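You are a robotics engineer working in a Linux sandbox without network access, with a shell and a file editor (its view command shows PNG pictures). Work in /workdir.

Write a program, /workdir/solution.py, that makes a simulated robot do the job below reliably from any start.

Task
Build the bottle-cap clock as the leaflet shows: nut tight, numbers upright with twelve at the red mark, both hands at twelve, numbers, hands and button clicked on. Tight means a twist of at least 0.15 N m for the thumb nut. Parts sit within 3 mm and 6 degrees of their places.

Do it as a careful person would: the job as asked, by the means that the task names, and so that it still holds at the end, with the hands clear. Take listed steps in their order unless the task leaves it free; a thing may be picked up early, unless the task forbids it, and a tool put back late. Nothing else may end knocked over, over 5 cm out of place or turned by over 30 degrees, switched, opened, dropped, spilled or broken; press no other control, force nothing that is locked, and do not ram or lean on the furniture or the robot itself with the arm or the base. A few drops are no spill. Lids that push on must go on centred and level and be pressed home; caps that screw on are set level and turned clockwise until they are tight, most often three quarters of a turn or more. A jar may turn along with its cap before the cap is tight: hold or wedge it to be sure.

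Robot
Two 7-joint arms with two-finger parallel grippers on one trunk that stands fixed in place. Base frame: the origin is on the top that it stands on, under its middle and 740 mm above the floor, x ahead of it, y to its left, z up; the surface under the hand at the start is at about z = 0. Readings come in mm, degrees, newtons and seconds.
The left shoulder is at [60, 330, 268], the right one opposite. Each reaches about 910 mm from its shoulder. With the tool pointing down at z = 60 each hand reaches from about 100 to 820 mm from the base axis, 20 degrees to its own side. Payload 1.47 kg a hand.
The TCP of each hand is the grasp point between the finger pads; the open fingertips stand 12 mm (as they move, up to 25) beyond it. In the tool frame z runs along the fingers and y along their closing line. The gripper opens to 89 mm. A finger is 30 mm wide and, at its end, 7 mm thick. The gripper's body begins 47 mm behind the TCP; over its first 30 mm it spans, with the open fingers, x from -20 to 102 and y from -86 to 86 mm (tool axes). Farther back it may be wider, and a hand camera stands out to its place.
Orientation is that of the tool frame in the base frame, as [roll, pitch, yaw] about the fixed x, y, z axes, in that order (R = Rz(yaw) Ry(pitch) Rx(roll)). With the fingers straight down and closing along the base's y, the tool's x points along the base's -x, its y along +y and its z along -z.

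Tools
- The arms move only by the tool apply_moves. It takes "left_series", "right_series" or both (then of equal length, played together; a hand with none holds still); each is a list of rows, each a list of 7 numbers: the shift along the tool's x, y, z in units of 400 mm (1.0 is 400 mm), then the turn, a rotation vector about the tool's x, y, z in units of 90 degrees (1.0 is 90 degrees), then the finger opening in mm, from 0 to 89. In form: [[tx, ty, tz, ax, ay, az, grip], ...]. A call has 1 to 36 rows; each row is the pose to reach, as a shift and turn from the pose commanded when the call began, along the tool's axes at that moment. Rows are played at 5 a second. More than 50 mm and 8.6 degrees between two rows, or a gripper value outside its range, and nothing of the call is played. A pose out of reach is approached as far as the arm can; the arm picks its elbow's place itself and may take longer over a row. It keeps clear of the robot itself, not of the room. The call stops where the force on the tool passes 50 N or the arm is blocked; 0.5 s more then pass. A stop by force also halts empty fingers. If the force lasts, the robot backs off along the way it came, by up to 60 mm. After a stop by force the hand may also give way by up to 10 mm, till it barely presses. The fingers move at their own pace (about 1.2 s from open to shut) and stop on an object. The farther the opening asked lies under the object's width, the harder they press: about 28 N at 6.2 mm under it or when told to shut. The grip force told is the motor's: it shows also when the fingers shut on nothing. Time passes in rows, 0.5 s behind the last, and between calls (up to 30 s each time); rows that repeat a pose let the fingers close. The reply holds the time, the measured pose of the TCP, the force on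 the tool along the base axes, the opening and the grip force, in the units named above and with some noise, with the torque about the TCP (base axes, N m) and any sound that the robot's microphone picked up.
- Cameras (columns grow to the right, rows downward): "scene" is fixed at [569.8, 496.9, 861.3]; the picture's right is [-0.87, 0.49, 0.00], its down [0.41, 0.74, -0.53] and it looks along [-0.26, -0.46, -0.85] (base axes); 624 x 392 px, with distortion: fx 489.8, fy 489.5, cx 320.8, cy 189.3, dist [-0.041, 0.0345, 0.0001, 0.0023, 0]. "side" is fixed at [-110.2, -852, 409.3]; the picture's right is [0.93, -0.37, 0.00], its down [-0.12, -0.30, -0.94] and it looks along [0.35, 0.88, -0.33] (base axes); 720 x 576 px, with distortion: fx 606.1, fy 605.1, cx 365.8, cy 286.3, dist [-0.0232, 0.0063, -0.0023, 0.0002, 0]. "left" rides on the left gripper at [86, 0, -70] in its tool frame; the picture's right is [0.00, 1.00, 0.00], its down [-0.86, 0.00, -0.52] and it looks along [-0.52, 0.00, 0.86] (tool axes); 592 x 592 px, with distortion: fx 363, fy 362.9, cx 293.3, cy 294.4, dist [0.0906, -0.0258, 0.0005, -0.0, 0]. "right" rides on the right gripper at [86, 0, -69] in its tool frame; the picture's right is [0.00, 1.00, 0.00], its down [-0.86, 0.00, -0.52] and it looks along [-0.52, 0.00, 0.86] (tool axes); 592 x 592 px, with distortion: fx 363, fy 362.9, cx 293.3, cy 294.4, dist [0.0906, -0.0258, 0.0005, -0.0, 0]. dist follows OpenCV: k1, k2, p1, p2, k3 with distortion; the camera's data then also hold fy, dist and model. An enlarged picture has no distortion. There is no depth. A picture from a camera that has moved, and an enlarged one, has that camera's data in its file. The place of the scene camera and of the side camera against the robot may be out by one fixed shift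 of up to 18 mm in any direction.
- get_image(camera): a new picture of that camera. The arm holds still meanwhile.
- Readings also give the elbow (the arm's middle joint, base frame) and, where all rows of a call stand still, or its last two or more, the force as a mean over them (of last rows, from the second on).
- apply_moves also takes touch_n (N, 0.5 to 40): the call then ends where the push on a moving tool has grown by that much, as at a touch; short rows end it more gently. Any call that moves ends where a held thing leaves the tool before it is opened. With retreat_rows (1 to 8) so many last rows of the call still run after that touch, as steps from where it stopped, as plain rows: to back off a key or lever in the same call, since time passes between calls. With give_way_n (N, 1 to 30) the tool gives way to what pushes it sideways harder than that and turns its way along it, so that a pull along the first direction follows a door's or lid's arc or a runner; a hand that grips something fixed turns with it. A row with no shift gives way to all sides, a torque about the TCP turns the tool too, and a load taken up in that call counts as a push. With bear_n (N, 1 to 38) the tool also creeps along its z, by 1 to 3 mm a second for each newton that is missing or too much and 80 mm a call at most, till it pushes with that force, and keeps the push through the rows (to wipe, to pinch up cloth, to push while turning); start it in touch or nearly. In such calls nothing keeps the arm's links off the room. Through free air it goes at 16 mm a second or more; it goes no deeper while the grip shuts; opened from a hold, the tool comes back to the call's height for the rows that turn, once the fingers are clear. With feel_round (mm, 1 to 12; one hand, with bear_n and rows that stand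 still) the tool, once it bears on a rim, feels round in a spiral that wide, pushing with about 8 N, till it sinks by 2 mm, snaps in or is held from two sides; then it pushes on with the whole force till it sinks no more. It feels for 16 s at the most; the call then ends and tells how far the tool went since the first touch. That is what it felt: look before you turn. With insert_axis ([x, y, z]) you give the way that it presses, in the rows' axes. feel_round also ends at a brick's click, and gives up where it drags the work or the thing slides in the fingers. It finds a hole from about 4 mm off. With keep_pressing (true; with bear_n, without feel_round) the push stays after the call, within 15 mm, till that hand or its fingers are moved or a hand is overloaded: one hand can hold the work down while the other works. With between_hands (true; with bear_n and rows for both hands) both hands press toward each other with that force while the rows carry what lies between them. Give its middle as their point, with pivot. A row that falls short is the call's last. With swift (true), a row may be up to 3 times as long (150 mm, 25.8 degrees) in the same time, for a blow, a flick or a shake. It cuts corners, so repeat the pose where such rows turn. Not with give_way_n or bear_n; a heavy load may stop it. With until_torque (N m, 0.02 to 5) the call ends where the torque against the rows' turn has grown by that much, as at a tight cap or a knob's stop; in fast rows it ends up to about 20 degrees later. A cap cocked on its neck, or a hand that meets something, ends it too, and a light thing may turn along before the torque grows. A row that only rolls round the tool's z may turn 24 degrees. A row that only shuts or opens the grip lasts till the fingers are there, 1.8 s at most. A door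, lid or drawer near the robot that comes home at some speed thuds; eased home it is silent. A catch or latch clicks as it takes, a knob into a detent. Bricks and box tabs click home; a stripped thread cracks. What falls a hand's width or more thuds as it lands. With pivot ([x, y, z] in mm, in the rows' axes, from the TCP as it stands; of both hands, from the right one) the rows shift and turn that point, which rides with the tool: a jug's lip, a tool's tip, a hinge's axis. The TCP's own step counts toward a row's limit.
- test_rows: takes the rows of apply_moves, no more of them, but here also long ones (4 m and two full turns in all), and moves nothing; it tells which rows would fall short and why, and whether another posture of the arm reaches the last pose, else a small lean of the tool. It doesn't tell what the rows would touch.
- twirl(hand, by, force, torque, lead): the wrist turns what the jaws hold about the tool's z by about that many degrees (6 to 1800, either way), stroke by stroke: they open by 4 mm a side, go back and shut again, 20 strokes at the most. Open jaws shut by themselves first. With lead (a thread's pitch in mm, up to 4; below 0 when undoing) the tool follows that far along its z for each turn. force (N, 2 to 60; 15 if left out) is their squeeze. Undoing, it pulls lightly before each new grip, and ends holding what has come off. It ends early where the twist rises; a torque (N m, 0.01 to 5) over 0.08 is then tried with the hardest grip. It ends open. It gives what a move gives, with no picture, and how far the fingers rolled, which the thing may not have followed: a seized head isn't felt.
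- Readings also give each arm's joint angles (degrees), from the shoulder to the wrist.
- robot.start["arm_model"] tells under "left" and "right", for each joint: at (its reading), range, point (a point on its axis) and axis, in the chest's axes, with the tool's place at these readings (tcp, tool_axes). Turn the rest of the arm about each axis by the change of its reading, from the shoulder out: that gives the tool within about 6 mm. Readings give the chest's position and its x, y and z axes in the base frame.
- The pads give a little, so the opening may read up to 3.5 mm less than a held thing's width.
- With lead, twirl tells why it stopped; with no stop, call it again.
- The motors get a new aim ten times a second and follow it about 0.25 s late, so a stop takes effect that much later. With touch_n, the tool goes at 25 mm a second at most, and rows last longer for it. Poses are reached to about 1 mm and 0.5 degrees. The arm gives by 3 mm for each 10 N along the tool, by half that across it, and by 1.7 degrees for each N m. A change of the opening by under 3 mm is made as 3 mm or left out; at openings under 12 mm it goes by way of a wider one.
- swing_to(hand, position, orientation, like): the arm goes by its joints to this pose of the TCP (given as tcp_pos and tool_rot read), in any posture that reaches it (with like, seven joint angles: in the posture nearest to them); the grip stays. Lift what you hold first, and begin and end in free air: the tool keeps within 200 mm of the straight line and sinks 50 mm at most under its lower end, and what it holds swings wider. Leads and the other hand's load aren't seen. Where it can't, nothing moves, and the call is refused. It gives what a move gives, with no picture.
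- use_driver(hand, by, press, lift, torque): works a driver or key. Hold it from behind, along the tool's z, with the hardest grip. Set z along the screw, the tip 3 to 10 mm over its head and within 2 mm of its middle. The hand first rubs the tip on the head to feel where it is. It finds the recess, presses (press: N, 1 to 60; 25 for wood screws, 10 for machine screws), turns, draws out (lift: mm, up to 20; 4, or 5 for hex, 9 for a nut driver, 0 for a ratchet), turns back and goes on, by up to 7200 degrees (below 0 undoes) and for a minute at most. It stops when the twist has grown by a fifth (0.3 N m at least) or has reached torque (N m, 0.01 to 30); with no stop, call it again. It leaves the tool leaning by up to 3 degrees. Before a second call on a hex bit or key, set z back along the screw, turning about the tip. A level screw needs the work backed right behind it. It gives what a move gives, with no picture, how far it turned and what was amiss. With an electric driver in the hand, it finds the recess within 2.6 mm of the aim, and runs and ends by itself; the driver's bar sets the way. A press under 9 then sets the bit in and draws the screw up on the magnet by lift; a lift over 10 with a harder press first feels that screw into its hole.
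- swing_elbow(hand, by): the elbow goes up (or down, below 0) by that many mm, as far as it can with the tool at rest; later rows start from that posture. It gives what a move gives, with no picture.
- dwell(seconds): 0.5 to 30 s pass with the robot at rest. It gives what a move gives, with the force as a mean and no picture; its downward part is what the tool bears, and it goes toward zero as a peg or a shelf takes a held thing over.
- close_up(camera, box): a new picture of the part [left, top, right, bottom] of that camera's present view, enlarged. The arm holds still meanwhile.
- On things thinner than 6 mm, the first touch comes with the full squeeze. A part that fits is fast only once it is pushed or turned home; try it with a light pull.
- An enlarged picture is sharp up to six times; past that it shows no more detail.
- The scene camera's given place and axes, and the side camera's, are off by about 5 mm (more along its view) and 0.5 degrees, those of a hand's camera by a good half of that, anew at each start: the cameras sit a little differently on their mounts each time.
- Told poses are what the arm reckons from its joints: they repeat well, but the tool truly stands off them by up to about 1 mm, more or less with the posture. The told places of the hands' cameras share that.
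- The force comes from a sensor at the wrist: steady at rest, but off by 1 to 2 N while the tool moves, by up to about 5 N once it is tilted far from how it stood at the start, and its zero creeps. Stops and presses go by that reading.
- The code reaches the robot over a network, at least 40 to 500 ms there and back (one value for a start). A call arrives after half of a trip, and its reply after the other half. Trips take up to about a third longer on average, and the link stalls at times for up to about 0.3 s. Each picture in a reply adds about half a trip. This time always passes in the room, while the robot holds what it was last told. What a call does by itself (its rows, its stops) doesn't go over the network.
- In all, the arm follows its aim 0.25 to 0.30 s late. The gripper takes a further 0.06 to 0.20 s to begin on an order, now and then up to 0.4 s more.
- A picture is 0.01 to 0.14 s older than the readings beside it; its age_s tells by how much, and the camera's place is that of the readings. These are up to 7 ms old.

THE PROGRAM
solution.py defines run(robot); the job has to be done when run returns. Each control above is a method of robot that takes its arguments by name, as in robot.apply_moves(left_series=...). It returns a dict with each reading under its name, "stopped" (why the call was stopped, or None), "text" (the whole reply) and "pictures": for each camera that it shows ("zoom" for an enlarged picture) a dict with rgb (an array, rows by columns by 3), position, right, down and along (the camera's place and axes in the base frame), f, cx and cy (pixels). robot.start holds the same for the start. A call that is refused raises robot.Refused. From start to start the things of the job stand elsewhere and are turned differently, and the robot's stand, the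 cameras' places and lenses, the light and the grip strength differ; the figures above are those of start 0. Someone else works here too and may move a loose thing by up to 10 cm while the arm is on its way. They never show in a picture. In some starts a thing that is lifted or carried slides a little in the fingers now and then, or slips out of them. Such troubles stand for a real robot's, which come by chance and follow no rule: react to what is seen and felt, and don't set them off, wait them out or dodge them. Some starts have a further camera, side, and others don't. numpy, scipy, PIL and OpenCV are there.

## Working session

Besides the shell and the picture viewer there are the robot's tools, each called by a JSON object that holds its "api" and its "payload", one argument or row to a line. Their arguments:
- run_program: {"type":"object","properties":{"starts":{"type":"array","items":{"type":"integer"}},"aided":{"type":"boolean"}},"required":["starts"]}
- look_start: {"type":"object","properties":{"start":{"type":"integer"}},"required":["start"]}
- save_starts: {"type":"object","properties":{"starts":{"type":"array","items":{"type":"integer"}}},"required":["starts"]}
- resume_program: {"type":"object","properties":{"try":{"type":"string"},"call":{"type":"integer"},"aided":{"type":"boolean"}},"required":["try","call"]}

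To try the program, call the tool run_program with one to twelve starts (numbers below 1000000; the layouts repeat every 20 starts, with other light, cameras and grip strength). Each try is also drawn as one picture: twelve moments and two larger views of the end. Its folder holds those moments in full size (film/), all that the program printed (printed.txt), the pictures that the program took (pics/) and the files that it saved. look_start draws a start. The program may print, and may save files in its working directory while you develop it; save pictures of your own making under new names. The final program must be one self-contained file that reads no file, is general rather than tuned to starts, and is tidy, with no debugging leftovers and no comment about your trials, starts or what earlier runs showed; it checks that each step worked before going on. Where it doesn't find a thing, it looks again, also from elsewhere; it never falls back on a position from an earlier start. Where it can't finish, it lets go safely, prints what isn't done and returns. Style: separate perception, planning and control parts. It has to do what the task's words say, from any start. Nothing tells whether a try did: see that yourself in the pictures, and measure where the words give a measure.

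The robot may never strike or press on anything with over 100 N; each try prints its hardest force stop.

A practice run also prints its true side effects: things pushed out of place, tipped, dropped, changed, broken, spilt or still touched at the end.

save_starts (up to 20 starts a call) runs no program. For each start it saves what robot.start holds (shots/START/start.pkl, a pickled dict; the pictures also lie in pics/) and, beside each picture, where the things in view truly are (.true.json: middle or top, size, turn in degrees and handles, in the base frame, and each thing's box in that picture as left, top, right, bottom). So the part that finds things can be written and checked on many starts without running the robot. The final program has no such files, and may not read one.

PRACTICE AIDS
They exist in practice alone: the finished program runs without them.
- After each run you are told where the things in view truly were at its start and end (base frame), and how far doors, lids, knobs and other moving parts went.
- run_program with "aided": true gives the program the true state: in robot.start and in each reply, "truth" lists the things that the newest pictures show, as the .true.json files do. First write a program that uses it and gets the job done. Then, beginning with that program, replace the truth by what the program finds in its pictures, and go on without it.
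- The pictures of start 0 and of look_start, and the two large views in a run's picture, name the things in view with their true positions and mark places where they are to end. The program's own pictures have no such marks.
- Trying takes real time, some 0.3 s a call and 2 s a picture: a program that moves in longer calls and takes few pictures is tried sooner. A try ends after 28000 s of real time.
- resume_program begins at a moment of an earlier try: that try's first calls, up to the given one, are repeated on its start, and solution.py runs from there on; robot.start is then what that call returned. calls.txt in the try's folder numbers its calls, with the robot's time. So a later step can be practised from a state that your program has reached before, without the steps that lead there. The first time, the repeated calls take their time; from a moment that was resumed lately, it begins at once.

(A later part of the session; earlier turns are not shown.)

```bash
cd /workdir && cat src/p4*
```

```text
# ---------------------------------------------------------------------------
# Planning: what an arm reaches, what is in the way, and how to take a part
# ---------------------------------------------------------------------------

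GRASP_ROOM, RELEASE_ROOM = 8.0, 4.0
HOVER, HEADROOM = 35.0, 15.0
MOST_CHECKS = 1500


class Chain:
    """The joints of one arm, as the robot describes them."""

    def __init__(self, start, side):
        model = start["arm_model"][side]
        chest = frame(start["chest position"], np.array(start["chest axes"]).T)
        self.rest, self.limits = np.array(model["at"]), np.array(model["range"])
        self.points = carry(chest, model["point"])
        self.axes = unit(np.array(model["axis"]) @ chest[:3, :3].T)
        self.tool = chest @ frame(model["tcp"], Rotation.from_matrix(np.array(model["tool_axes"]).T).as_matrix())
        self.foot = self.points[0] * (1, 1, 0)
        self.roll_sense = -np.sign(self.axes[6] @ self.tool[:3, 2])

    def forward(self, angles):
        """The tool's pose, and a point on each joint's axis with that axis."""
        swings = Rotation.from_rotvec(self.axes * (angles - self.rest)[:, None], degrees=True).as_matrix()
        pose, points, axes = np.eye(4), [], []
        for point, axis, swing in zip(self.points, self.axes, swings):
            points.append(carry(pose, point))
            axes.append(pose[:3, :3] @ axis)
            pose = pose @ frame(point - swing @ point, swing)
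        return pose @ self.tool, np.array(points), np.array(axes)

    def solve(self, tool):
        """Joint angles for a tool pose, with the elbow up and room to spare; None out of reach."""
        azimuth, *_, roll = self.polar(tool)
        angles = np.array([azimuth * self.axes[0, 2], 0, 0, 110, 0, 70, self.roll_sense * roll])
        spare = np.array([5, 5, 5, 3, 5, 5, 10])
        for _ in range(30):
            pose, points, axes = self.forward(angles)
            miss = np.r_[(place_of(tool) - place_of(pose)) / 300, np.radians(six_of(tool @ inverse(pose))[3:])]
            if length(miss) < 1e-3:
                return angles
            slopes = np.vstack([np.cross(axes, place_of(pose) - points).T / 300, axes.T])
            slopes[:, 2] = 0
            step = slopes.T @ np.linalg.solve(slopes @ slopes.T + 1e-4 * np.eye(6), miss)
            angles = angles + np.degrees(step) * min(1, 0.5 / np.abs(step).max())
            angles = np.clip(angles, self.limits[:, 0] + spare, self.limits[:, 1] - spare)
        return None

    def polar(self, tool, angles=None):
        """A tool pose as azimuth, radius and height about the foot, two angles of lean and the roll."""
        x, y, z = place_of(tool) - self.foot
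        azimuth = bearing((x, y))
        local = turn(z=-azimuth) @ tool @ turn(x=180)
        lean = unit(np.cross(UP, local[:3, 2])) * tilt_of(local)
        roll = yaw_of(turn(*-lean) @ local)
        if angles is not None:
            roll = self.roll_sense * angles[6] + wrap(roll - self.roll_sense * angles[6])
        return np.array([azimuth, math.hypot(x, y), z, lean[0], lean[1], roll])

    def from_polar(self, values):
        azimuth, radius, z, lean_x, lean_y, roll = values
        return (frame(self.foot) @ turn(z=azimuth) @ shift(radius, 0, z) @ turn(lean_x, lean_y)
                @ turn(z=roll) @ turn(x=180))


class Bench:
    """Where the things on the table are known to be, and which parts are fitted."""

    def __init__(self, chains):
        self.poses, self.fitted = {}, []
        self.robot = [turned_body([(60, 0), (60, 330)], 12, centre)
                      for centre in [(10, 0)] + [chain.foot[:2] for chain in chains]]
        self.back_row = box((BACK_ROW + 15, TABLE_X[1] + 100), TABLE_Y, (0, 230))
        self.papers, self.stands, self.bare_spots = [], [], []

    def solids(self, thing):
        return [solid.moved(self.poses[thing]) for solid in (*thing.shape.solids, *thing.posts)]

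    def obstacles(self, without=None):
        return ([*self.robot, self.back_row, *self.papers, *self.stands]
                + [solid for thing in self.poses if thing is not without for solid in self.solids(thing)])

    def near(self, point, without, within=150):
        """The solids that may hide something at the point."""
        return [solid for solid in self.obstacles(without) if solid.distance(point) < within and solid.high[2] > point[2]]

    def lookalikes(self, part):
        """Solids in which the part's paint may show without being the part."""
        alike = [other for other in self.poses if isinstance(other, Part) and other not in (part, MOVEMENT)
                 and (other.paint == part.paint or (other.label and part.paint in ("black", "steel")))]
        solids = [solid for other in alike for solid in self.solids(other)]
        if MOVEMENT in self.fitted:
            solids += [solid.moved(self.poses[MOVEMENT]) for solid in SHAFT.solids]
        if DIAL in self.poses and part.paint == "red":
            solids.append(prism(RED_MARK[:, :2], (DIAL_FACE - 1, DIAL_FACE)).moved(self.poses[DIAL]))
        return self.robot + self.papers + solids

    def lies_on(self, thing, point):
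        return thing.shape.solids[0].distance(carry(inverse(self.poses[thing]), point) * (1, 1, 0) + UP) < 0

    def move(self, thing, pose):
        """Takes a new pose for a thing; what is fitted to the board or lies on the tray moves along."""
        change, riders = pose @ inverse(self.poses[thing]), self.fitted if thing is DIAL else []
        if thing is TRAY:
            riders = [cap for cap in CAPS if cap in self.poses and self.lies_on(TRAY, place_of(self.poses[cap]))]
        for moved in {thing, *riders}:
            self.poses[moved] = change @ self.poses[moved]

    def seat(self, part):
        """The pose in which the part is to end; the board's lies halfway between the cradle's middle and the shaft."""
        base = self.poses[CRADLE if part in (MOVEMENT, DIAL) else DIAL]
        if part is MOVEMENT:
            x, y = 0, 0
        elif part.number:
            x, y, _ = peg_place(part.number)
        else:
            x, y, _ = carry(inverse(base) @ self.poses[MOVEMENT], (0, 0, 45)) * (0.5 if part is DIAL else 1)
        return base @ shift(x, y, SEATS[part].height)

    def free_spots(self, part, point, count=3):
        """Places on the bare table, near a point, with room for the part and the fingers."""
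        obstacles, spots = self.obstacles(part), []
        for spot in sorted(self.bare_spots, key=lambda spot: length(spot - point)):
            if (len(spots) < count and all(length(spot - other) > 70 for other in spots)
                    and min(solid.distance(spot + 5 * UP) for solid in obstacles) > 40 + part.size / 3):
                spots.append(spot)
        return spots


@dataclass
class Cloud:
    """Points on a moving thing, each with the room that it needs."""
    points: np.ndarray
    radii: np.ndarray

    @staticmethod
    def around(solids, step, radius):
        points = np.vstack([solid.skin(step) for solid in solids])
        return Cloud(points, np.full(len(points), float(radius)))

    def moved(self, pose):
        return Cloud(carry(pose, self.points), self.radii)

    def __add__(self, other):
        return Cloud(np.vstack([self.points, other.points]), np.r_[self.radii, other.radii])

    def clearance(self, obstacles, enough=12.0):
        """The least distance to the table and the obstacles, up to enough."""
        least = min(enough, (self.points[:, 2] - self.radii).min())
        low = self.points - (self.radii + enough)[:, None]
        high = self.points + (self.radii + enough)[:, None]
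        lowest, highest = low.min(axis=0), high.max(axis=0)
        for solid in obstacles:
            if np.all(solid.low < highest) and np.all(solid.high > lowest):
                near = np.flatnonzero(low[:, 2] < solid.high[2])
                near = near[np.all((low[near] < solid.high) & (high[near] > solid.low), axis=1)]
                if len(near):
                    least = min(least, (solid.distance(self.points[near]) - self.radii[near]).min())
        return least

    def room_below(self, obstacles, margin):
        """How far the points can sink and still keep a margin."""
        depth = 0.0
        for _ in range(8):
            step = self.moved(shift(z=-depth)).clearance(obstacles, 40) - margin
            if step < 1:
                break
            depth += step
        return depth


@functools.lru_cache(maxsize=None)
def finger_cloud(opening, room=0):
    """The fingers at an opening, and opened by room from there."""
    clouds = [Cloud.around(finger_solids(width, fingertip(opening)), 2.5, 0) for width in {opening, opening + room}]
    cloud = functools.reduce(Cloud.__add__, clouds)
    behind = fingertip(opening) - cloud.points[:, 2]
    keep = (behind < 12) | (np.arange(len(behind)) % 5 == 0)
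    return Cloud(cloud.points[keep], np.interp(behind[keep], (12, 30), (0, 4)))


@functools.lru_cache(maxsize=None)
def body_cloud(opening):
    return Cloud.around(body_solids(opening), 12, 8)


@functools.lru_cache(maxsize=None)
def part_cloud(part):
    return Cloud.around(part.shape.solids, max(2.0, np.ptp(part.corners) / 25), 0)


def arm_fits(chain, tool, opening, obstacles):
    """Whether the arm can hold the tool there with its body, wrist and forearm clear."""
    if body_cloud(round(opening)).moved(tool).clearance(obstacles) < 0:
        return False
    angles = chain.solve(tool)
    if angles is None:
        return False
    points = chain.forward(angles)[1]
    forearm = Cloud(np.linspace(points[3], points[5], 8), np.full(8, 62.0))
    return forearm.clearance([solid for solid in obstacles if solid.distance(chain.foot + UP) > 0]) >= 0


def tool_fits(chain, tool, opening, obstacles):
    return (finger_cloud(round(opening)).moved(tool).clearance(obstacles) > 8
            and arm_fits(chain, tool, opening, obstacles))


def parking_pose(chain, bench):
    """High up and to the arm's own side of the cradle."""
    side = np.sign(chain.foot[1])
    aside = np.clip(side * bench.poses[CRADLE][1, 3] + 150, 0, 250) if CRADLE in bench.poses else 0
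    return chain.from_polar((side * math.degrees(math.asin(aside / 290)), 290, 330, 0, 0, 0))


def overhead_pose(arm, eye):
    """The tool pose at which the camera looks straight down from the eye, with the fingers on its far side."""
    for spin in sorted(range(-180, 180, 10), key=abs):
        tool = frame(eye, axes_from(-UP, heading(90 + spin))) @ inverse(arm.mount)
        if arm.chain.solve(tool) is not None:
            return tool
    raise Trouble(f"the {arm.side} camera cannot look down from {eye}")


def vantages(arm, point, height, wanted_roll, visited, obstacles):
    """Yields tool poses near a roll, each unlike the others, that show the point from a side not yet visited."""
    chain, (ahead, _, behind) = arm.chain, place_of(arm.mount)
    azimuth, stands, offered = bearing(point - chain.foot), [], []

    def sight(tool):
        return unit(place_of(tool @ arm.mount) - point)

    for roll, lean, slant in itertools.product(range(-150, 151, 15), (0, -15, 15, -30, 30), (25, 10, 35)):
        tool = (pointing_down(point, azimuth + roll, lean)
                @ shift(x=(height - behind) * math.tan(math.radians(slant)) - ahead, z=-height))
        alike = sum(max(0, 0.5 - length(sight(tool) - sight(other))) for other in visited)
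        stands.append((abs(roll - wanted_roll) / 60 + abs(slant - 25) / 30 + strain(chain, tool) + 8 * alike, tool))
    for _, tool in sorted(stands, key=lambda stand: stand[0])[:200]:
        if all(wrists_apart(tool, other) for other in offered) and tool_fits(chain, tool, arm.opening, obstacles):
            offered.append(tool)
            yield tool


def wrists_apart(tool, other):
    return length(carry(tool, (0, 0, -250)) - carry(other, (0, 0, -250))) > 35


def routes(chain, start, angles, goal, cloud, obstacles, low=False):
    """Clear ways between two tool poses, the low ones first: up, round the arm's foot and down.

    If low is asked for, the first way follows the tops of what it passes over.
    """
    first, last = chain.polar(start, angles), chain.polar(goal, chain.solve(goal))
    change = np.abs(last - first)
    count = max(1, math.ceil(max(change[0] * max(first[1], last[1]) / 1400, change[1] / 25, *(change[3:] / 8))))
    wanted = min(10, *(cloud.moved(pose).clearance(obstacles) - 1 for pose in (start, goal)))
    line, top = np.linspace(first, last, 2 * count + 1), max(first[2], last[2])
    heights = [np.minimum(line[:, 2] + 80, top), line[:, 2]] + [top + rise for rise in (0, 20, 45, 80, 130, 200)]
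    for height, bulge in itertools.product(heights[0 if change[2] > 20 else 2:], (0, -60, 60)):
        way = line.copy()
        way[:, 2] = height
        way[:, 1] += bulge * np.sin(np.linspace(0, math.pi, len(way)))
        poses = [chain.from_polar(values) for values in way]
        if all(cloud.moved(pose).clearance(obstacles) >= wanted for pose in poses):
            if low:
                dips = np.array([cloud.moved(pose).room_below(obstacles, HEADROOM) for pose in poses])
                dips = ndimage.minimum_filter1d(dips, 5)
                dips[[0, -1]] = np.minimum(dips, way[:, 2] - line[:, 2])[[0, -1]]
                yield [shift(z=-dip) @ pose for dip, pose in zip(dips[::2], poses[::2])] + [goal]
                low = False
            yield poses[::2] + [goal]


@dataclass
class Plan:
    """How to move a part: the grip, the tool's pose on the part, where that is to end, and the room to open."""
    chain: Chain
    grip: Grip
    grasp: np.ndarray
    target: np.ndarray
    room: float


def grasp_on(grip, hold, lean, aside=0.0, depth=0.0):
    """The tool's pose on a part; the middle of the band lies aside on the pads and depth behind their tips."""
    return (hold @ shift(z=np.mean(grip.band)) @ turn(x=180) @ turn(y=lean)
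            @ shift(x=-aside, z=depth - fingertip(grip.width)))


@functools.lru_cache(maxsize=None)
def seatings(grip, lean):
    """Places for a part on the pads as (cost, aside, depth), those that hold it best first."""
    line = np.linspace((0, 0, grip.band[0]), (0, 0, grip.band[1]), 12)
    options = []
    for aside, depth in itertools.product((0, -5, 5, -9, 9, -11.5, 11.5), np.arange(-1, 8, 0.5)):
        x, _, z = carry(inverse(grasp_on(grip, np.eye(4), lean, aside, depth)), line).T
        inside = np.minimum(PAD_HALF_WIDTH - np.abs(x), fingertip(grip.width) - z)
        held = np.clip(inside / 2.5, 0, 1).mean()
        if held > 0.35:
            options.append((2 * (1 - held) + 0.03 * abs(aside) + 0.02 * depth, aside, depth))
    return sorted(options)


def fixed_targets(part, seat):
    """The poses in which a part is let go in its seat."""
    poses = [shift(z=SEATS[part].drop) @ seat @ spin for spin in turns(part.period)]
    return lambda chain, grasp: [(0, pose) for pose in poses]


def resting_targets(part, spots, tilt, leeway, most_drop):
    """Poses in which a part can be let go over one of the spots, within leeway of a tilt."""
    corners, middle, body = part.corners, part.middle, body_cloud(round(part.width + GRASP_ROOM))

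    def targets(chain, grasp):
        options = []
        for lean in range(-60, 61, 5):
            pose = pointing_down((0, 0, 0), 0, lean) @ inverse(grasp)
            if abs(tilt_of(pose) - tilt) <= leeway:
                pose = shift(*-carry(pose, middle)[:2], -carry(pose, corners)[:, 2].min()) @ pose
                drop = max(0, 2 - body.moved(pose @ grasp).clearance(()))
                options += [(abs(tilt_of(pose) - tilt) / 8 + height / 3, lean, shift(z=height) @ pose)
                            for height in (drop, drop + 3) if height <= most_drop]
        options.sort(key=lambda option: option[0] + lean_strain(abs(option[1])))
        return [(cost + 0.2 * rank, frame(spot) @ turn(z=bearing(spot - chain.foot) + roll) @ pose)
                for cost, _, pose in options[:5] for rank, spot in enumerate(spots) for roll in (0, 90, -90, 150)]

    return targets


def ways_to_rest(part, tilt):
    """How a part at this tilt may be set down, as (tilt, leeway, most drop), the best way first.

    What can't be set upright in one go is laid on its side, and what lies in
    a corner is at least brought into the open.
    """
    ways = [(0, part.topple, 3)]
    if tilt > 105 and not part.number:
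        ways.append((90, 15, 3))
    if tilt > 60:
        ways += [(0, part.topple, 40), (90 if tilt < 135 and not part.number else 180, 30, 3)]
    return ways


def plan_moves(chains, part, source, targets, obstacles, most_effort):
    """Yields plans for taking a part from its source to one of the targets, the best first.

    targets(chain, grasp) lists (cost, pose of the part). The first chain is
    preferred. Candidates are only checked in full at the head of the queue.
    """
    queue, order, checked = [], itertools.count(), 0
    spaces = {grip: Space(part, grip, obstacles) for grip in part.grips}
    holds = [(grip, hold) for grip in part.grips for hold in grip.holds]
    for chain, (grip, hold), lean in itertools.product(chains, holds, range(-180, 180, 10)):
        effort = strain(chain, source @ grasp_on(grip, hold, lean)) + 0.7 * (chain is not chains[0])
        if effort < most_effort:
            queue.append((effort + grip.cost + hindrance(part, hold), next(order), (chain, grip, hold, lean, None)))
    heapq.heapify(queue)
    while queue:
        cost, _, entry = heapq.heappop(queue)
        if isinstance(entry, Plan):
            yield entry
            continue
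        chain, grip, hold, lean, target = entry
        grasp, space = grasp_on(grip, hold, lean), spaces[grip]
        if target is None:
            options = targets(chain, grasp)
            if options and space.best_seating(chain, hold, lean, [source]):
                for extra, target in options:
                    extra += strain(chain, target @ grasp)
                    heapq.heappush(queue, (cost + extra, next(order), (chain, grip, hold, lean, target)))
        elif checked < MOST_CHECKS:
            checked += 1
            best = space.best_seating(chain, hold, lean, [source, target])
            if best:
                heapq.heappush(queue, (cost + best[0] - 1.0, next(order), Plan(chain, grip, best[1], target, best[2])))


class Space:
    """The room that the obstacles leave to a hand that holds a part; answers are kept."""

    def __init__(self, part, grip, obstacles):
        self.part, self.grip, self.obstacles = part, grip, obstacles
        self.width, self.answers = round(grip.width), {}

    def recall(self, question, pose, decimals, work_out):
        key = question, (np.round(pose[:3] * (20, 20, 20, 1), decimals) + 0.0).tobytes()
        if key not in self.answers:
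            self.answers[key] = work_out()
        return self.answers[key]

    def admits(self, chain, tool):
        """Whether the arm fits in there and on its way up from there."""
        return self.recall(chain, tool, 0, lambda: all(
            arm_fits(chain, shift(z=z) @ tool, self.width + GRASP_ROOM, self.obstacles) for z in (0, HOVER + 15)))

    def spare(self, tool, room):
        """How far the fingers stay from everything, shut or opened by room."""
        near = self.recall(None, frame(place_of(tool) / 20), 0, lambda: [
            solid for solid in self.obstacles if solid.distance(place_of(tool)) < 130])
        return self.recall(room, tool, 1, lambda: finger_cloud(self.width, room).moved(tool).clearance(near, 1.5))

    def best_seating(self, chain, hold, lean, poses):
        """The firmest grasp that is clear at each pose of the part, as (cost, grasp, room to open at the first); or None."""
        grip, width, best = self.grip, self.width, None
        if not all(self.admits(chain, pose @ grasp_on(grip, hold, lean)) for pose in poses):
            return None
        middle = carry(hold, (0, 0, np.mean(grip.band)))
        own = [solid for solid in self.part.shape.solids if 0 < solid.distance(middle) < 60]
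        tips = np.array([(x, y * width / 2, fingertip(width)) for x in (-16, 16) for y in (-1, 1)])
        for cost, aside, depth in seatings(grip, lean):
            if best and (cost >= best[0] or len(poses) == 1):
                break
            grasp = grasp_on(grip, hold, lean, aside, depth)
            if min(carry(pose @ grasp, tips)[:, 2].min() for pose in poses) < 0.8:
                continue
            spare = min(self.spare(pose @ grasp, RELEASE_ROOM) for pose in poses)
            fingers = carry(grasp, finger_cloud(width, RELEASE_ROOM).points)
            if spare < 0.7 or any(solid.distance(fingers).min() < 0.7 for solid in own):
                continue
            if all(self.admits(chain, pose @ grasp) for pose in poses):
                for extra, room in ((0, GRASP_ROOM), (0.5, RELEASE_ROOM)):
                    least = min(spare, self.spare(poses[0] @ grasp, room))
                    total = cost + extra + 0.8 * (1.5 - least)
                    if least >= 0.7 and (best is None or total < best[0]):
                        best = total, grasp, room
        return best


def strain(chain, tool):
    """A cost for tool poses that lean, roll far, or lie near the ends of the arm's reach or near the other arm."""
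    offset = place_of(tool) - chain.foot
    roll = abs(wrap(yaw_of(tool) - bearing(offset)))
    radius = length(offset[:2])
    lean = math.degrees(math.acos(min(1.0, max(-1.0, -tool[2, 2]))))
    from_other = length((place_of(tool) - 200 * tool[:3, 2] - chain.foot * (1, -1, 0))[:2])
    return (lean_strain(lean) + 0.3 * (roll / 180) ** 2 + max(radius - 620, 250 - radius, 0) / 150
            + max(260 - from_other, 0) / 40)


def lean_strain(lean):
    return lean / 15 + (max(lean - 40, 0) / 20) ** 2


def hindrance(part, hold):
    """A cost for holds in which the camera sees little of a hand's blade."""
    return 0.3 * abs(hold[1, 0]) if part in HANDS else 0
```

```bash
cd /workdir && cat src/p5* src/p6*
```

```text
# ---------------------------------------------------------------------------
# Control: one arm with its fingers and its camera
# ---------------------------------------------------------------------------

STIFFNESS = 3.3  # N at most for each mm that the arm is told to go beyond a touch
THREAD_PITCH = 1.0


class Arm:
    def __init__(self, robot, side):
        self.robot, self.side = robot, side
        self.chain = Chain(robot.start, side)
        self.lens = Lens()
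        self.load, self.clicked = None, False
        self.note(robot.start)
        self.reckon()
        self.opening = min(self.width, 89.0)
        self.camera = robot.start["pictures"][side]
        self.mount = inverse(self.tool) @ told_pose(self.camera)

    def note(self, reply):
        rotation = Rotation.from_euler("xyz", reply[f"{self.side}_tool_rot"], degrees=True)
        self.tool = frame(reply[f"{self.side}_tcp_pos"], rotation.as_matrix())
        self.angles = np.array(reply[f"{self.side}_joint angles"])
        self.force = np.array(reply[f"{self.side}_contact_force"])
        self.width = reply[f"{self.side}_gripper_width"]
        self.reply = reply
        self.listen(reply)

    def listen(self, reply):
        self.clicked |= bool(re.search(r"heard.*(snap|click)", reply["text"]))

    def reckon(self, aim=None):
        """Keeps track of the commanded pose, from which rows count; the tool strays about it a little."""
        self.readings = 1 if aim is None else min(self.readings + 1, 6)
        self.aim = self.tool if aim is None else aim @ motion(six_of(inverse(aim) @ self.tool) / self.readings)

    def rows(self, poses):
        """The rows that lead through the poses; their turns run on past half a circle."""
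        rows, before = [], np.zeros(3)
        for pose in poses:
            six = six_of(inverse(self.aim) @ pose)
            before = min((six[3:] - extra * unit(six[3:]) for extra in (0, 360)), key=lambda way: length(way - before))
            rows.append([*map(float, six[:3] / 400), *map(float, before / 90), self.opening])
        return {f"{self.side}_series": rows}

    def play(self, poses, pace=40.0, rest=0, **options):
        """Moves through the poses, pace mm a row at most; tells why it was stopped, if it was."""
        steps = subdivide([self.aim, *poses], pace)
        steps += steps[-1:] * rest
        while steps:
            count = 1
            while count < min(len(steps), 36) and gap_between(self.aim, steps[count])[1] < 165:
                count += 1
            start, end = self.aim, steps[count - 1]
            self.note(self.robot.apply_moves(**self.rows(steps[:count]), **options))
            if self.reply["stopped"] and "touch_n" in options:
                way = unit(place_of(end) - place_of(start))
                self.aim = frame(place_of(start) + way * (way @ (place_of(self.tool) - place_of(start))), end[:3, :3])
            elif self.reply["stopped"] or "bear_n" in options or gap_between(self.tool, end)[0] > 2:
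                self.reckon()
            elif gap_between(start, end)[0] > 10:
                self.reckon(end)
            else:
                self.aim = end
            if self.reply["stopped"]:
                return self.reply["stopped"]
            steps = steps[count:]
        return None

    def rehearse(self, poses):
        """What the robot says of a way through the poses, without moving."""
        reply = self.robot.test_rows(**self.rows(poses[::math.ceil(len(poses) / 30)] + poses[-1:]))
        self.listen(reply)
        return reply["text"]

    def follow(self, way, pace=40.0):
        """Moves along a way that should be free; tells whether the arm got to its end."""
        stopped = self.play(way, pace, rest=1)
        if stopped:
            raise Trouble(f"the {self.side} arm was {stopped.split(';')[0]}")
        return gap_between(self.tool, way[-1])[0] < 4

    def move(self, pose, pace=40.0):
        if not self.follow([pose], pace):
            raise Trouble(f"the {self.side} arm fell short of its goal")

    def feel_to(self, pose, push=3.0, pace=3.0):
        """Moves gently toward a pose until something pushes back; tells how many mm are left."""
        way = unit(place_of(pose) - place_of(self.aim))
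        self.play([pose], pace, touch_n=push)
        return float(way @ (place_of(pose) - place_of(self.tool)))

    def press(self, force):
        """From a touch, pushes down harder and harder until it clicks or has this force, and eases off again."""
        touch, unloaded = self.aim, self.force[2]
        for _ in range(6):
            missing = force - (self.force[2] - unloaded)
            if self.clicked or missing < 2:
                break
            self.bear(shift(z=-min(missing, 15) / STIFFNESS - 0.5) @ self.aim, 1.0)
        self.bear(shift(z=-0.5) @ touch, 3.0)

    def bear(self, pose, pace):
        """Commands a pose against something that holds the tool back."""
        self.note(self.robot.apply_moves(**self.rows(subdivide([self.aim, pose], pace) + [pose] * 2)))
        self.aim = pose
        if self.reply["stopped"]:
            self.reckon()
            raise Trouble(f"a press was stopped: {self.reply['stopped']}")

    def screw(self, by, torque):
        """Turns what stands between the jaws, following its thread; tells whether it became tight."""
        self.note(self.robot.twirl(hand=self.side, by=by, force=15, torque=torque, lead=math.copysign(THREAD_PITCH, by)))
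        self.opening = self.width
        tight = "rose to the torque" in (self.reply["stopped"] or "")
        self.reckon()
        return tight

    def way_to(self, goal, obstacles=()):
        """A clear way to the goal that the arm can follow, or None."""
        opening = round(self.width if self.load else max(self.width, self.opening))
        cloud = finger_cloud(opening) + body_cloud(opening)
        if self.load:
            cloud += part_cloud(self.load.part).moved(self.load.hold)
        ways = routes(self.chain, self.aim, self.angles, goal, cloud, obstacles, low=bool(self.load) and self.load.part is not DIAL)
        for way in itertools.islice(ways, 6):
            verdict = self.rehearse(way)
            if "fall short" not in verdict:
                return way
            if "no clear posture reaches the last pose" in verdict:
                break
        return None

    def reach_any(self, goals, obstacles):
        """Goes to the first of the goals that the arm can get to; tells whether there was one."""
        ways = (self.way_to(goal, obstacles) for goal in goals)
        return any(way and self.follow(way) for way in ways)

    def travel(self, goal, obstacles):
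        if not self.reach_any([goal, goal], obstacles):
            raise Trouble(f"the {self.side} arm found no clear way")

    def swing(self, goal):
        """Goes by the joints, through free air, and ends with the elbow up."""
        angles = self.chain.solve(goal)
        if angles is None:
            raise Trouble(f"a pose is out of the {self.side} arm's reach")
        orientation = Rotation.from_matrix(goal[:3, :3]).as_euler("xyz", degrees=True)
        self.note(self.robot.swing_to(hand=self.side, position=place_of(goal).tolist(),
                                      orientation=orientation.tolist(), like=angles.tolist()))
        self.wait()
        self.reckon()

    def is_holding(self):
        return -4 < self.width - self.load.width < 2

    def wait(self, seconds=0.5):
        self.note(self.robot.dwell(seconds=seconds))

    def set_fingers(self, opening):
        self.opening = float(np.clip(opening, 0, 89))
        self.play([self.aim], rest=1)

    def look(self, point=None, size=None):
        """A view of a field size mm wide around a point, or of all that the camera sees."""
        rows, columns = self.camera["rgb"].shape[:2]
        window = [0, 0, columns, rows]
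        if point is not None:
            seen = carry(inverse(self.tool @ self.mount @ self.lens.offset), point)
            flat = seen[:2] / max(seen[2], 1.0)
            flat *= 1 + self.camera["dist"][0] * min(flat @ flat, 1.0)
            half = np.clip(self.camera["f"] * size / 2 / max(seen[2], 1.0), columns / 12, min(rows, columns) / 2)
            middle = np.clip(flat * self.camera["f"] + (self.camera["cx"], self.camera["cy"]),
                             half, (columns - half, rows - half))
            window = [*(middle - half), *(middle + half)]
        reply = self.robot.close_up(camera=self.side, box=[float(edge) for edge in window])
        self.listen(reply)
        return View(reply["pictures"]["zoom"], self.lens, self.tool, finger_solids(self.width))


@dataclass
class Load:
    """A part in the fingers, its width there, its pose in the tool's frame, and where it came from."""
    part: Part
    width: float
    hold: np.ndarray
    source: np.ndarray


def subdivide(poses, pace, sweep=8.0):
    """The poses after the first, with steps between them of at most pace mm and sweep degrees."""
    steps = []
    for before, after in zip(poses, poses[1:]):
        six = six_of(inverse(before) @ after)
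        count = max(1, math.ceil(max(length(six[:3]) / pace, length(six[3:]) / sweep)))
        steps += [before @ motion(six * k / count) for k in range(1, count + 1)]
    return steps


# ---------------------------------------------------------------------------
# Control: two arms that take turns, and looking for things with them
# ---------------------------------------------------------------------------

# Rounds of views from high above: the arm, and its camera's x and y.
SURVEYS = ((("left", 300, 370), ("left", 300, 30), ("right", 300, -400)),
           (("right", 370, -520), ("right", 380, -200), ("left", 380, 120), ("left", 350, 420)))
SURVEY_HEIGHT, WIDE_HEIGHT, CLOSE_HEIGHT = 520.0, 290.0, 75.0
LOOSE_PARTS = (WASHER, NUT, HOUR_HAND, MINUTE_HAND, BUTTON)


class Crew:
    """Both arms; one works at a time while the other keeps out of its way."""

    def __init__(self, robot):
        self.arms = {side: Arm(robot, side) for side in ("left", "right")}
        self.bench = Bench([arm.chain for arm in self.arms.values()])
        self.arm = self.arms["left"]
        self.calibrated_on = {}
        self.overviews = []
        self.last_seen = {}

    @property
    def chains(self):
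        return [self.arm.chain] + [arm.chain for arm in self.arms.values() if arm is not self.arm]

    @property
    def clicked(self):
        """Whether a click was heard since this was last unset."""
        return any(arm.clicked for arm in self.arms.values())

    @clicked.setter
    def clicked(self, value):
        for arm in self.arms.values():
            arm.clicked = value

    def use(self, chain):
        for arm in self.arms.values():
            if arm.chain is chain:
                self.arm = arm
            else:
                self.park(arm)

    def use_for(self, *points):
        """Sets to work the arm that reaches the points best, with its camera calibrated."""
        def effort(chain):
            tools = [pointing_down(point, bearing(point - chain.foot)) for point in points]
            return sum(strain(chain, tool) for tool in tools) + 0.6 * (chain is not self.arm.chain)

        self.use(min(self.chains, key=effort))
        self.calibrate()

    def park(self, arm):
        goal = parking_pose(arm.chain, self.bench)
        if gap_between(arm.tool, goal)[0] > 30:
            self.rise(arm)
            arm.swing(goal)

    def rise(self, arm):
        """Lifts the tool into free air."""
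        azimuth, radius, z, *_, roll = arm.chain.polar(arm.tool, arm.angles)
        stands = (azimuth, np.clip(radius, 270, 430)), (np.clip(azimuth, -45, 45), 300), (0, 350)
        goals = [arm.chain.from_polar((*stand, 260, 0, 0, roll)) for stand in stands]
        if z < 220 and not arm.reach_any(goals, self.obstacles()):
            raise Trouble(f"the {arm.side} arm found no clear way up")

    def freshen(self):
        """Brings the arm back into its usual posture, elbow up."""
        self.rise(self.arm)
        azimuth, radius, z, *_ = self.arm.chain.polar(self.arm.tool)
        self.arm.swing(self.arm.chain.from_polar((azimuth, np.clip(radius, 270, 400), max(z, 280), 0, 0, 0)))

    def obstacles(self):
        return self.bench.obstacles()

    def visit(self, point, height, rolls):
        """Takes the camera to a vantage near each roll in turn, beginning at the nearer end."""
        arm, obstacles = self.arm, self.obstacles()
        arm.opening = max(arm.opening, 89.0 if height > 150 else 60.0)
        now = arm.chain.polar(arm.tool, arm.angles)[5]
        visited = []
        for roll in sorted(rolls, reverse=abs(max(rolls) - now) < abs(min(rolls) - now)):
            if arm.reach_any(itertools.islice(vantages(arm, point, height, roll, visited, obstacles), 8), obstacles):
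                visited.append(arm.tool)
                yield arm

    def look_from(self, point, height, rolls, size=None):
        """Views of a point from as many sides as there are rolls, or from two at least."""
        views = [arm.look(point if size else None, size) for arm in self.visit(point, height, rolls)]
        if len(views) < min(len(rolls), 2):
            raise Trouble(f"the {self.arm.side} arm has no vantage of {np.round(point)}")
        return views

    def go_look(self, point, height, roll=0):
        """Takes the camera to one vantage of a point."""
        if not any(self.visit(point, height, (roll,))):
            raise Trouble(f"the {self.arm.side} arm has no vantage of {np.round(point)}")

    def survey(self, stands):
        """Views of the whole table from high above."""
        views = []
        for side, x, y in stands:
            self.use(self.arms[side].chain)
            self.rise(self.arm)
            self.arm.swing(overhead_pose(self.arm, (x, y, SURVEY_HEIGHT)))
            self.arm.set_fingers(89)
            if not self.arm.lens.cast.any():
                self.arm.lens.learn_cast(self.arm.look())
            views.append(self.arm.look())
        return views

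    def get_bearings(self):
        """Finds the large things, the papers and the movement."""
        bench, views = self.bench, []
        for stands in SURVEYS:
            views += self.survey(stands)
            for thing in (CRADLE, DIAL, TRAY, STRIP):
                taken = [bench.solids(other)[0] for other in bench.poses]
                pose = bench.poses.get(thing, find_large(views, thing, RISER_TOP * (thing is DIAL), taken))
                if pose is not None:
                    bench.poses[thing] = pose
            missing = [thing.name for thing in (CRADLE, DIAL, TRAY, STRIP) if thing not in bench.poses]
            if not missing:
                break
        else:
            raise Trouble(f"not found: {', '.join(missing)}")
        bench.poses[DIAL] = facing_right_way(views, DIAL, bench.poses[DIAL])
        bench.stands = [RISER.moved(shift(z=-RISER_TOP) @ bench.poses[DIAL])]
        self.add_overviews(views)

    def add_overviews(self, views):
        """Learns from wide views where the papers stand and where the table is bare."""
        self.overviews += views
        self.bench.papers = find_papers(self.overviews, self.bench.stands[:1] + self.bench.solids(DIAL)[:1])
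        grid = map_grid((150, 560))
        roomy = bare_table(self.overviews, grid) > 45
        self.bench.bare_spots = list(grid[::5, ::5][roomy[::5, ::5]])

    def calibrate(self):
        """Measures how the working arm's camera sits, on the cradle or on the board once that lies there."""
        arm, bench = self.arm, self.bench
        thing = DIAL if DIAL in bench.fitted else CRADLE
        if self.calibrated_on.get(arm.side) is thing:
            return
        guess = level(bench.poses[thing])
        guess[2, 3] = CRADLE_SEAT * (thing is DIAL)
        point = carry(guess, thing.middle)
        views = [view for height, rolls in ((215, (0,)), (100, (-120, -40, 40, 120)))
                 for view in self.look_from(point, height, rolls, 1.15 * thing.size)]
        others = [solid for part in bench.fitted if part is not thing for solid in bench.solids(part)]
        own_poses = [find_near(view, thing, guess) for view in views]
        pose = calibrate(views, thing.shape, guess, own_poses, others)
        pose = facing_right_way(views, thing, pose)
        if agreement(views, thing.shape, pose, None, others) < 0.45:
            raise Trouble(f"the {arm.side} camera does not show the {thing.name} as expected")
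        bench.move(thing, pose)
        self.calibrated_on[arm.side] = thing

    def see(self, part, guess, spread, reach, others=None):
        """The part's pose near the guess, from where the camera stands; None if it isn't there."""
        point = carry(guess, part.middle)
        view = self.arm.look(point, 1.15 * part.size + 16)
        if others is None:
            others = self.bench.near(point, part)
        pose, shown = refine([view], part, guess, spread, reach, others)
        return pose if shown > WELL_SEEN else None

    def see_on_shaft(self, hand):
        """The pose of a hand on the shaft, from where the camera stands; None if it isn't there."""
        seat = self.bench.seat(hand)
        view = self.arm.look(place_of(seat), 2 * hand.size)
        pose, shown = hand_on_shaft(view, hand, seat, self.bench.near(place_of(seat), hand))
        return pose if shown > FULLY_SEEN else None

    def check_base(self):
        """Measures anew the cradle, or the board once that lies on it, from where the camera stands."""
        arm, bench = self.arm, self.bench
        thing = DIAL if DIAL in bench.fitted else CRADLE
        others = [solid for part in bench.fitted if part is not thing for solid in bench.solids(part)]
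        if arm.load:
            others += [solid.moved(arm.tool @ arm.load.hold) for solid in arm.load.part.shape.solids]
        view = arm.look(carry(bench.poses[thing], thing.middle), 1.05 * thing.size)
        pose = fit([view], thing.shape, bench.poses[thing], (2, 2, 0.5, 0.1, 0.1, 0.7), (3, 2, 1.4, 1, 0.6), None, others)
        if agreement([view], thing.shape, pose, None, others) < 0.4:
            raise Trouble(f"the {thing.name} does not show where it was")
        bench.move(thing, pose)

    def measure_shaft(self):
        """Measures where the movement's shaft stands."""
        bench = self.bench
        views = self.look_from(carry(bench.poses[MOVEMENT], (0, 0, 42)), 65, (-45, 45), 60)
        self.check_base()
        others = [solid for part in bench.fitted if part is not MOVEMENT for solid in bench.solids(part)]
        pose = fit(views, SHAFT, bench.poses[MOVEMENT], (2, 2, 0.5, 0, 0, 0), (2, 1.5, 1, 0.6, 0.4, 0.3), None, others)
        if agreement(views, SHAFT, pose, None, others) < 0.35:
            raise Trouble("the shaft does not show in the middle of the board")
        bench.poses[MOVEMENT] = pose

    def wide_views(self, point):
        """One wide view around a point, if an arm gets there."""
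        self.use_for(point)
        return [arm.look() for arm in self.visit(point, WIDE_HEIGHT, (0,))]

    def take_stock(self):
        """Finds the loose parts about the strip and reads the caps on the tray."""
        bench = self.bench
        views = self.wide_views(place_of(bench.poses[STRIP]) + (30, 0, 0))
        for view in views:
            bench.poses[STRIP] = level(find_near(view, STRIP, bench.poses[STRIP], held=True))
        self.add_overviews(views)
        self.read_caps()
        for part in LOOSE_PARTS:
            self.find_in(views, part)
        if WASHER in bench.poses:
            x, y, z = place_of(bench.poses[WASHER])
            bench.stands += [turned_body([(radius, 0), (radius, max(z + top, 1))], 12, (x, y))
                             for radius, top in ((8.5, -1), (3.5, 7))]

    def read_caps(self):
        """Measures the tray, wherever it has got to, and reads the caps on its posts."""
        bench = self.bench
        point = carry(bench.poses[TRAY], (0, 0, 25))
        self.use_for(point)
        unread = [cap for cap in CAPS if cap not in bench.fitted]
        for arm in self.visit(point, 210, (-90, 90)):
            view = arm.look(point, 280)
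            bench.move(TRAY, level(find_near(view, TRAY, bench.poses[TRAY], held=True)))
            read = read_tray(view, bench.poses[TRAY])
            bench.poses.update({cap: read[cap] for cap in unread if cap in read})
            unread = [cap for cap in unread if cap not in read]
            if not unread:
                break

    def find_in(self, views, part):
        """Takes a close look at what the wide views show of the part's paint; tells whether that was the part."""
        if part is DIAL:
            return self.find_board(views)
        blobs = [blob for view in views for blob in blobs_of(view, part, self.bench.lookalikes(part), 12)]
        tried = []
        for merit, view, pixel in sorted(blobs, key=lambda blob: -blob[0]):
            point = self.on_surface(view, pixel, part)
            if merit > 0.1 and len(tried) < 3 and all(length(point - other) > 25 for other in tried):
                tried.append(point)
                if self.locate(part, point):
                    return True
        return False

    def on_surface(self, view, pixel, part):
        """The point just above whatever lies under a pixel."""
        points = np.array([view.at_height(pixel, z) for z in range(70, 0, -2)])
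        gaps = np.min([solid.distance(points) for solid in self.bench.obstacles(part)], axis=0)
        return points[np.argmax((gaps < 4) | (points[:, 2] < 5))]

    def locate(self, part, point):
        """Measures from three sides how a part lies near the point; tells whether it is there.

        The nut looks the same from both ends; its top is taken to be where it was last.
        """
        bench = self.bench
        self.use_for(point, place_of(bench.poses[CRADLE]))
        views = [arm.look(point, 1.3 * part.size + 55) for arm in self.visit(point, CLOSE_HEIGHT + part.size / 2, (-90, 0, 90))]
        others = bench.near(point - 5 * UP, part)
        pose = pose_near(views, part, point, bench.lookalikes(part), others) if len(views) > 1 else None
        if pose is None:
            return False
        top = self.last_seen[part][:3, 2] if part is NUT and part in self.last_seen else UP
        if part in (WASHER, NUT) and pose[:3, 2] @ top < 0:
            pose = part.turned_over(pose)
        if tilt_of(pose) < 4:
            pose = refine(views, part, level(pose), (1, 1, 1, 0, 0, 2), 1, others)[0]
        bench.poses[part] = pose
        if bench.lies_on(TRAY, point):
            self.check_tray(views, point)
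        return True

    def check_tray(self, views, point):
        """Measures the posts and the caps about a point of the tray in close views."""
        bench = self.bench
        others = bench.near(point * (1, 1, 0), TRAY)
        pose = fit(views, POSTS, bench.poses[TRAY], (1.5, 1.5, 0, 0, 0, 0.3), (2, 1.4, 1, 0.6), None, others)
        if agreement(views, POSTS, pose, None, others) > 0.4:
            bench.poses[TRAY] = pose
        for cap in CAPS:
            if cap in bench.poses and length(place_of(bench.poses[cap]) - point) < 55:
                pose, shown = refine(views, cap, bench.poses[cap], (1.5, 1.5, 1, 3, 3, 5), 2, bench.near(point, cap))
                if shown > FULLY_SEEN:
                    bench.poses[cap] = pose

    def find_board(self, views):
        guess = find_large(views, DIAL, RISER_TOP)
        if guess is None:
            return False
        point = carry(guess, DIAL.middle)
        self.use_for(point, place_of(self.bench.poses[CRADLE]))
        views = self.look_from(point, 210, (-60, 60), 330)
        pose = fit(views, DIAL.shape, find_near(views[-1], DIAL, guess), (5, 5, 15, 5, 5, 3), (6, 4, 3, 2, 1.4, 1, 0.6))
        if agreement(views, DIAL.shape, pose) < WELL_SEEN:
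            return False
        self.bench.poses[DIAL] = facing_right_way(views, DIAL, level(pose) if tilt_of(pose) < 1 else pose)
        return True

    def forget(self, part, pose):
        """Notes that a part has to be looked for, and where to begin."""
        self.bench.poses.pop(part, None)
        self.last_seen[part] = pose

    def search(self, part):
        """Looks for a part where it was last seen, then where it may have got to, then everywhere."""
        bench = self.bench
        bench.poses.pop(part, None)
        if part in CAPS:
            self.read_caps()
        if part in bench.poses or (part not in self.last_seen and self.find_in(self.overviews, part)):
            return
        for pose in [self.last_seen.get(part, self.arm.tool)] + [bench.poses[thing] for thing in (CRADLE, STRIP, TRAY)]:
            if self.find_in(self.wide_views(place_of(pose) * (1, 1, 0)), part):
                return
        for stands in SURVEYS:
            if self.find_in(self.survey(stands), part):
                return
        raise Missing(f"the {part.name} is nowhere to be seen")
```

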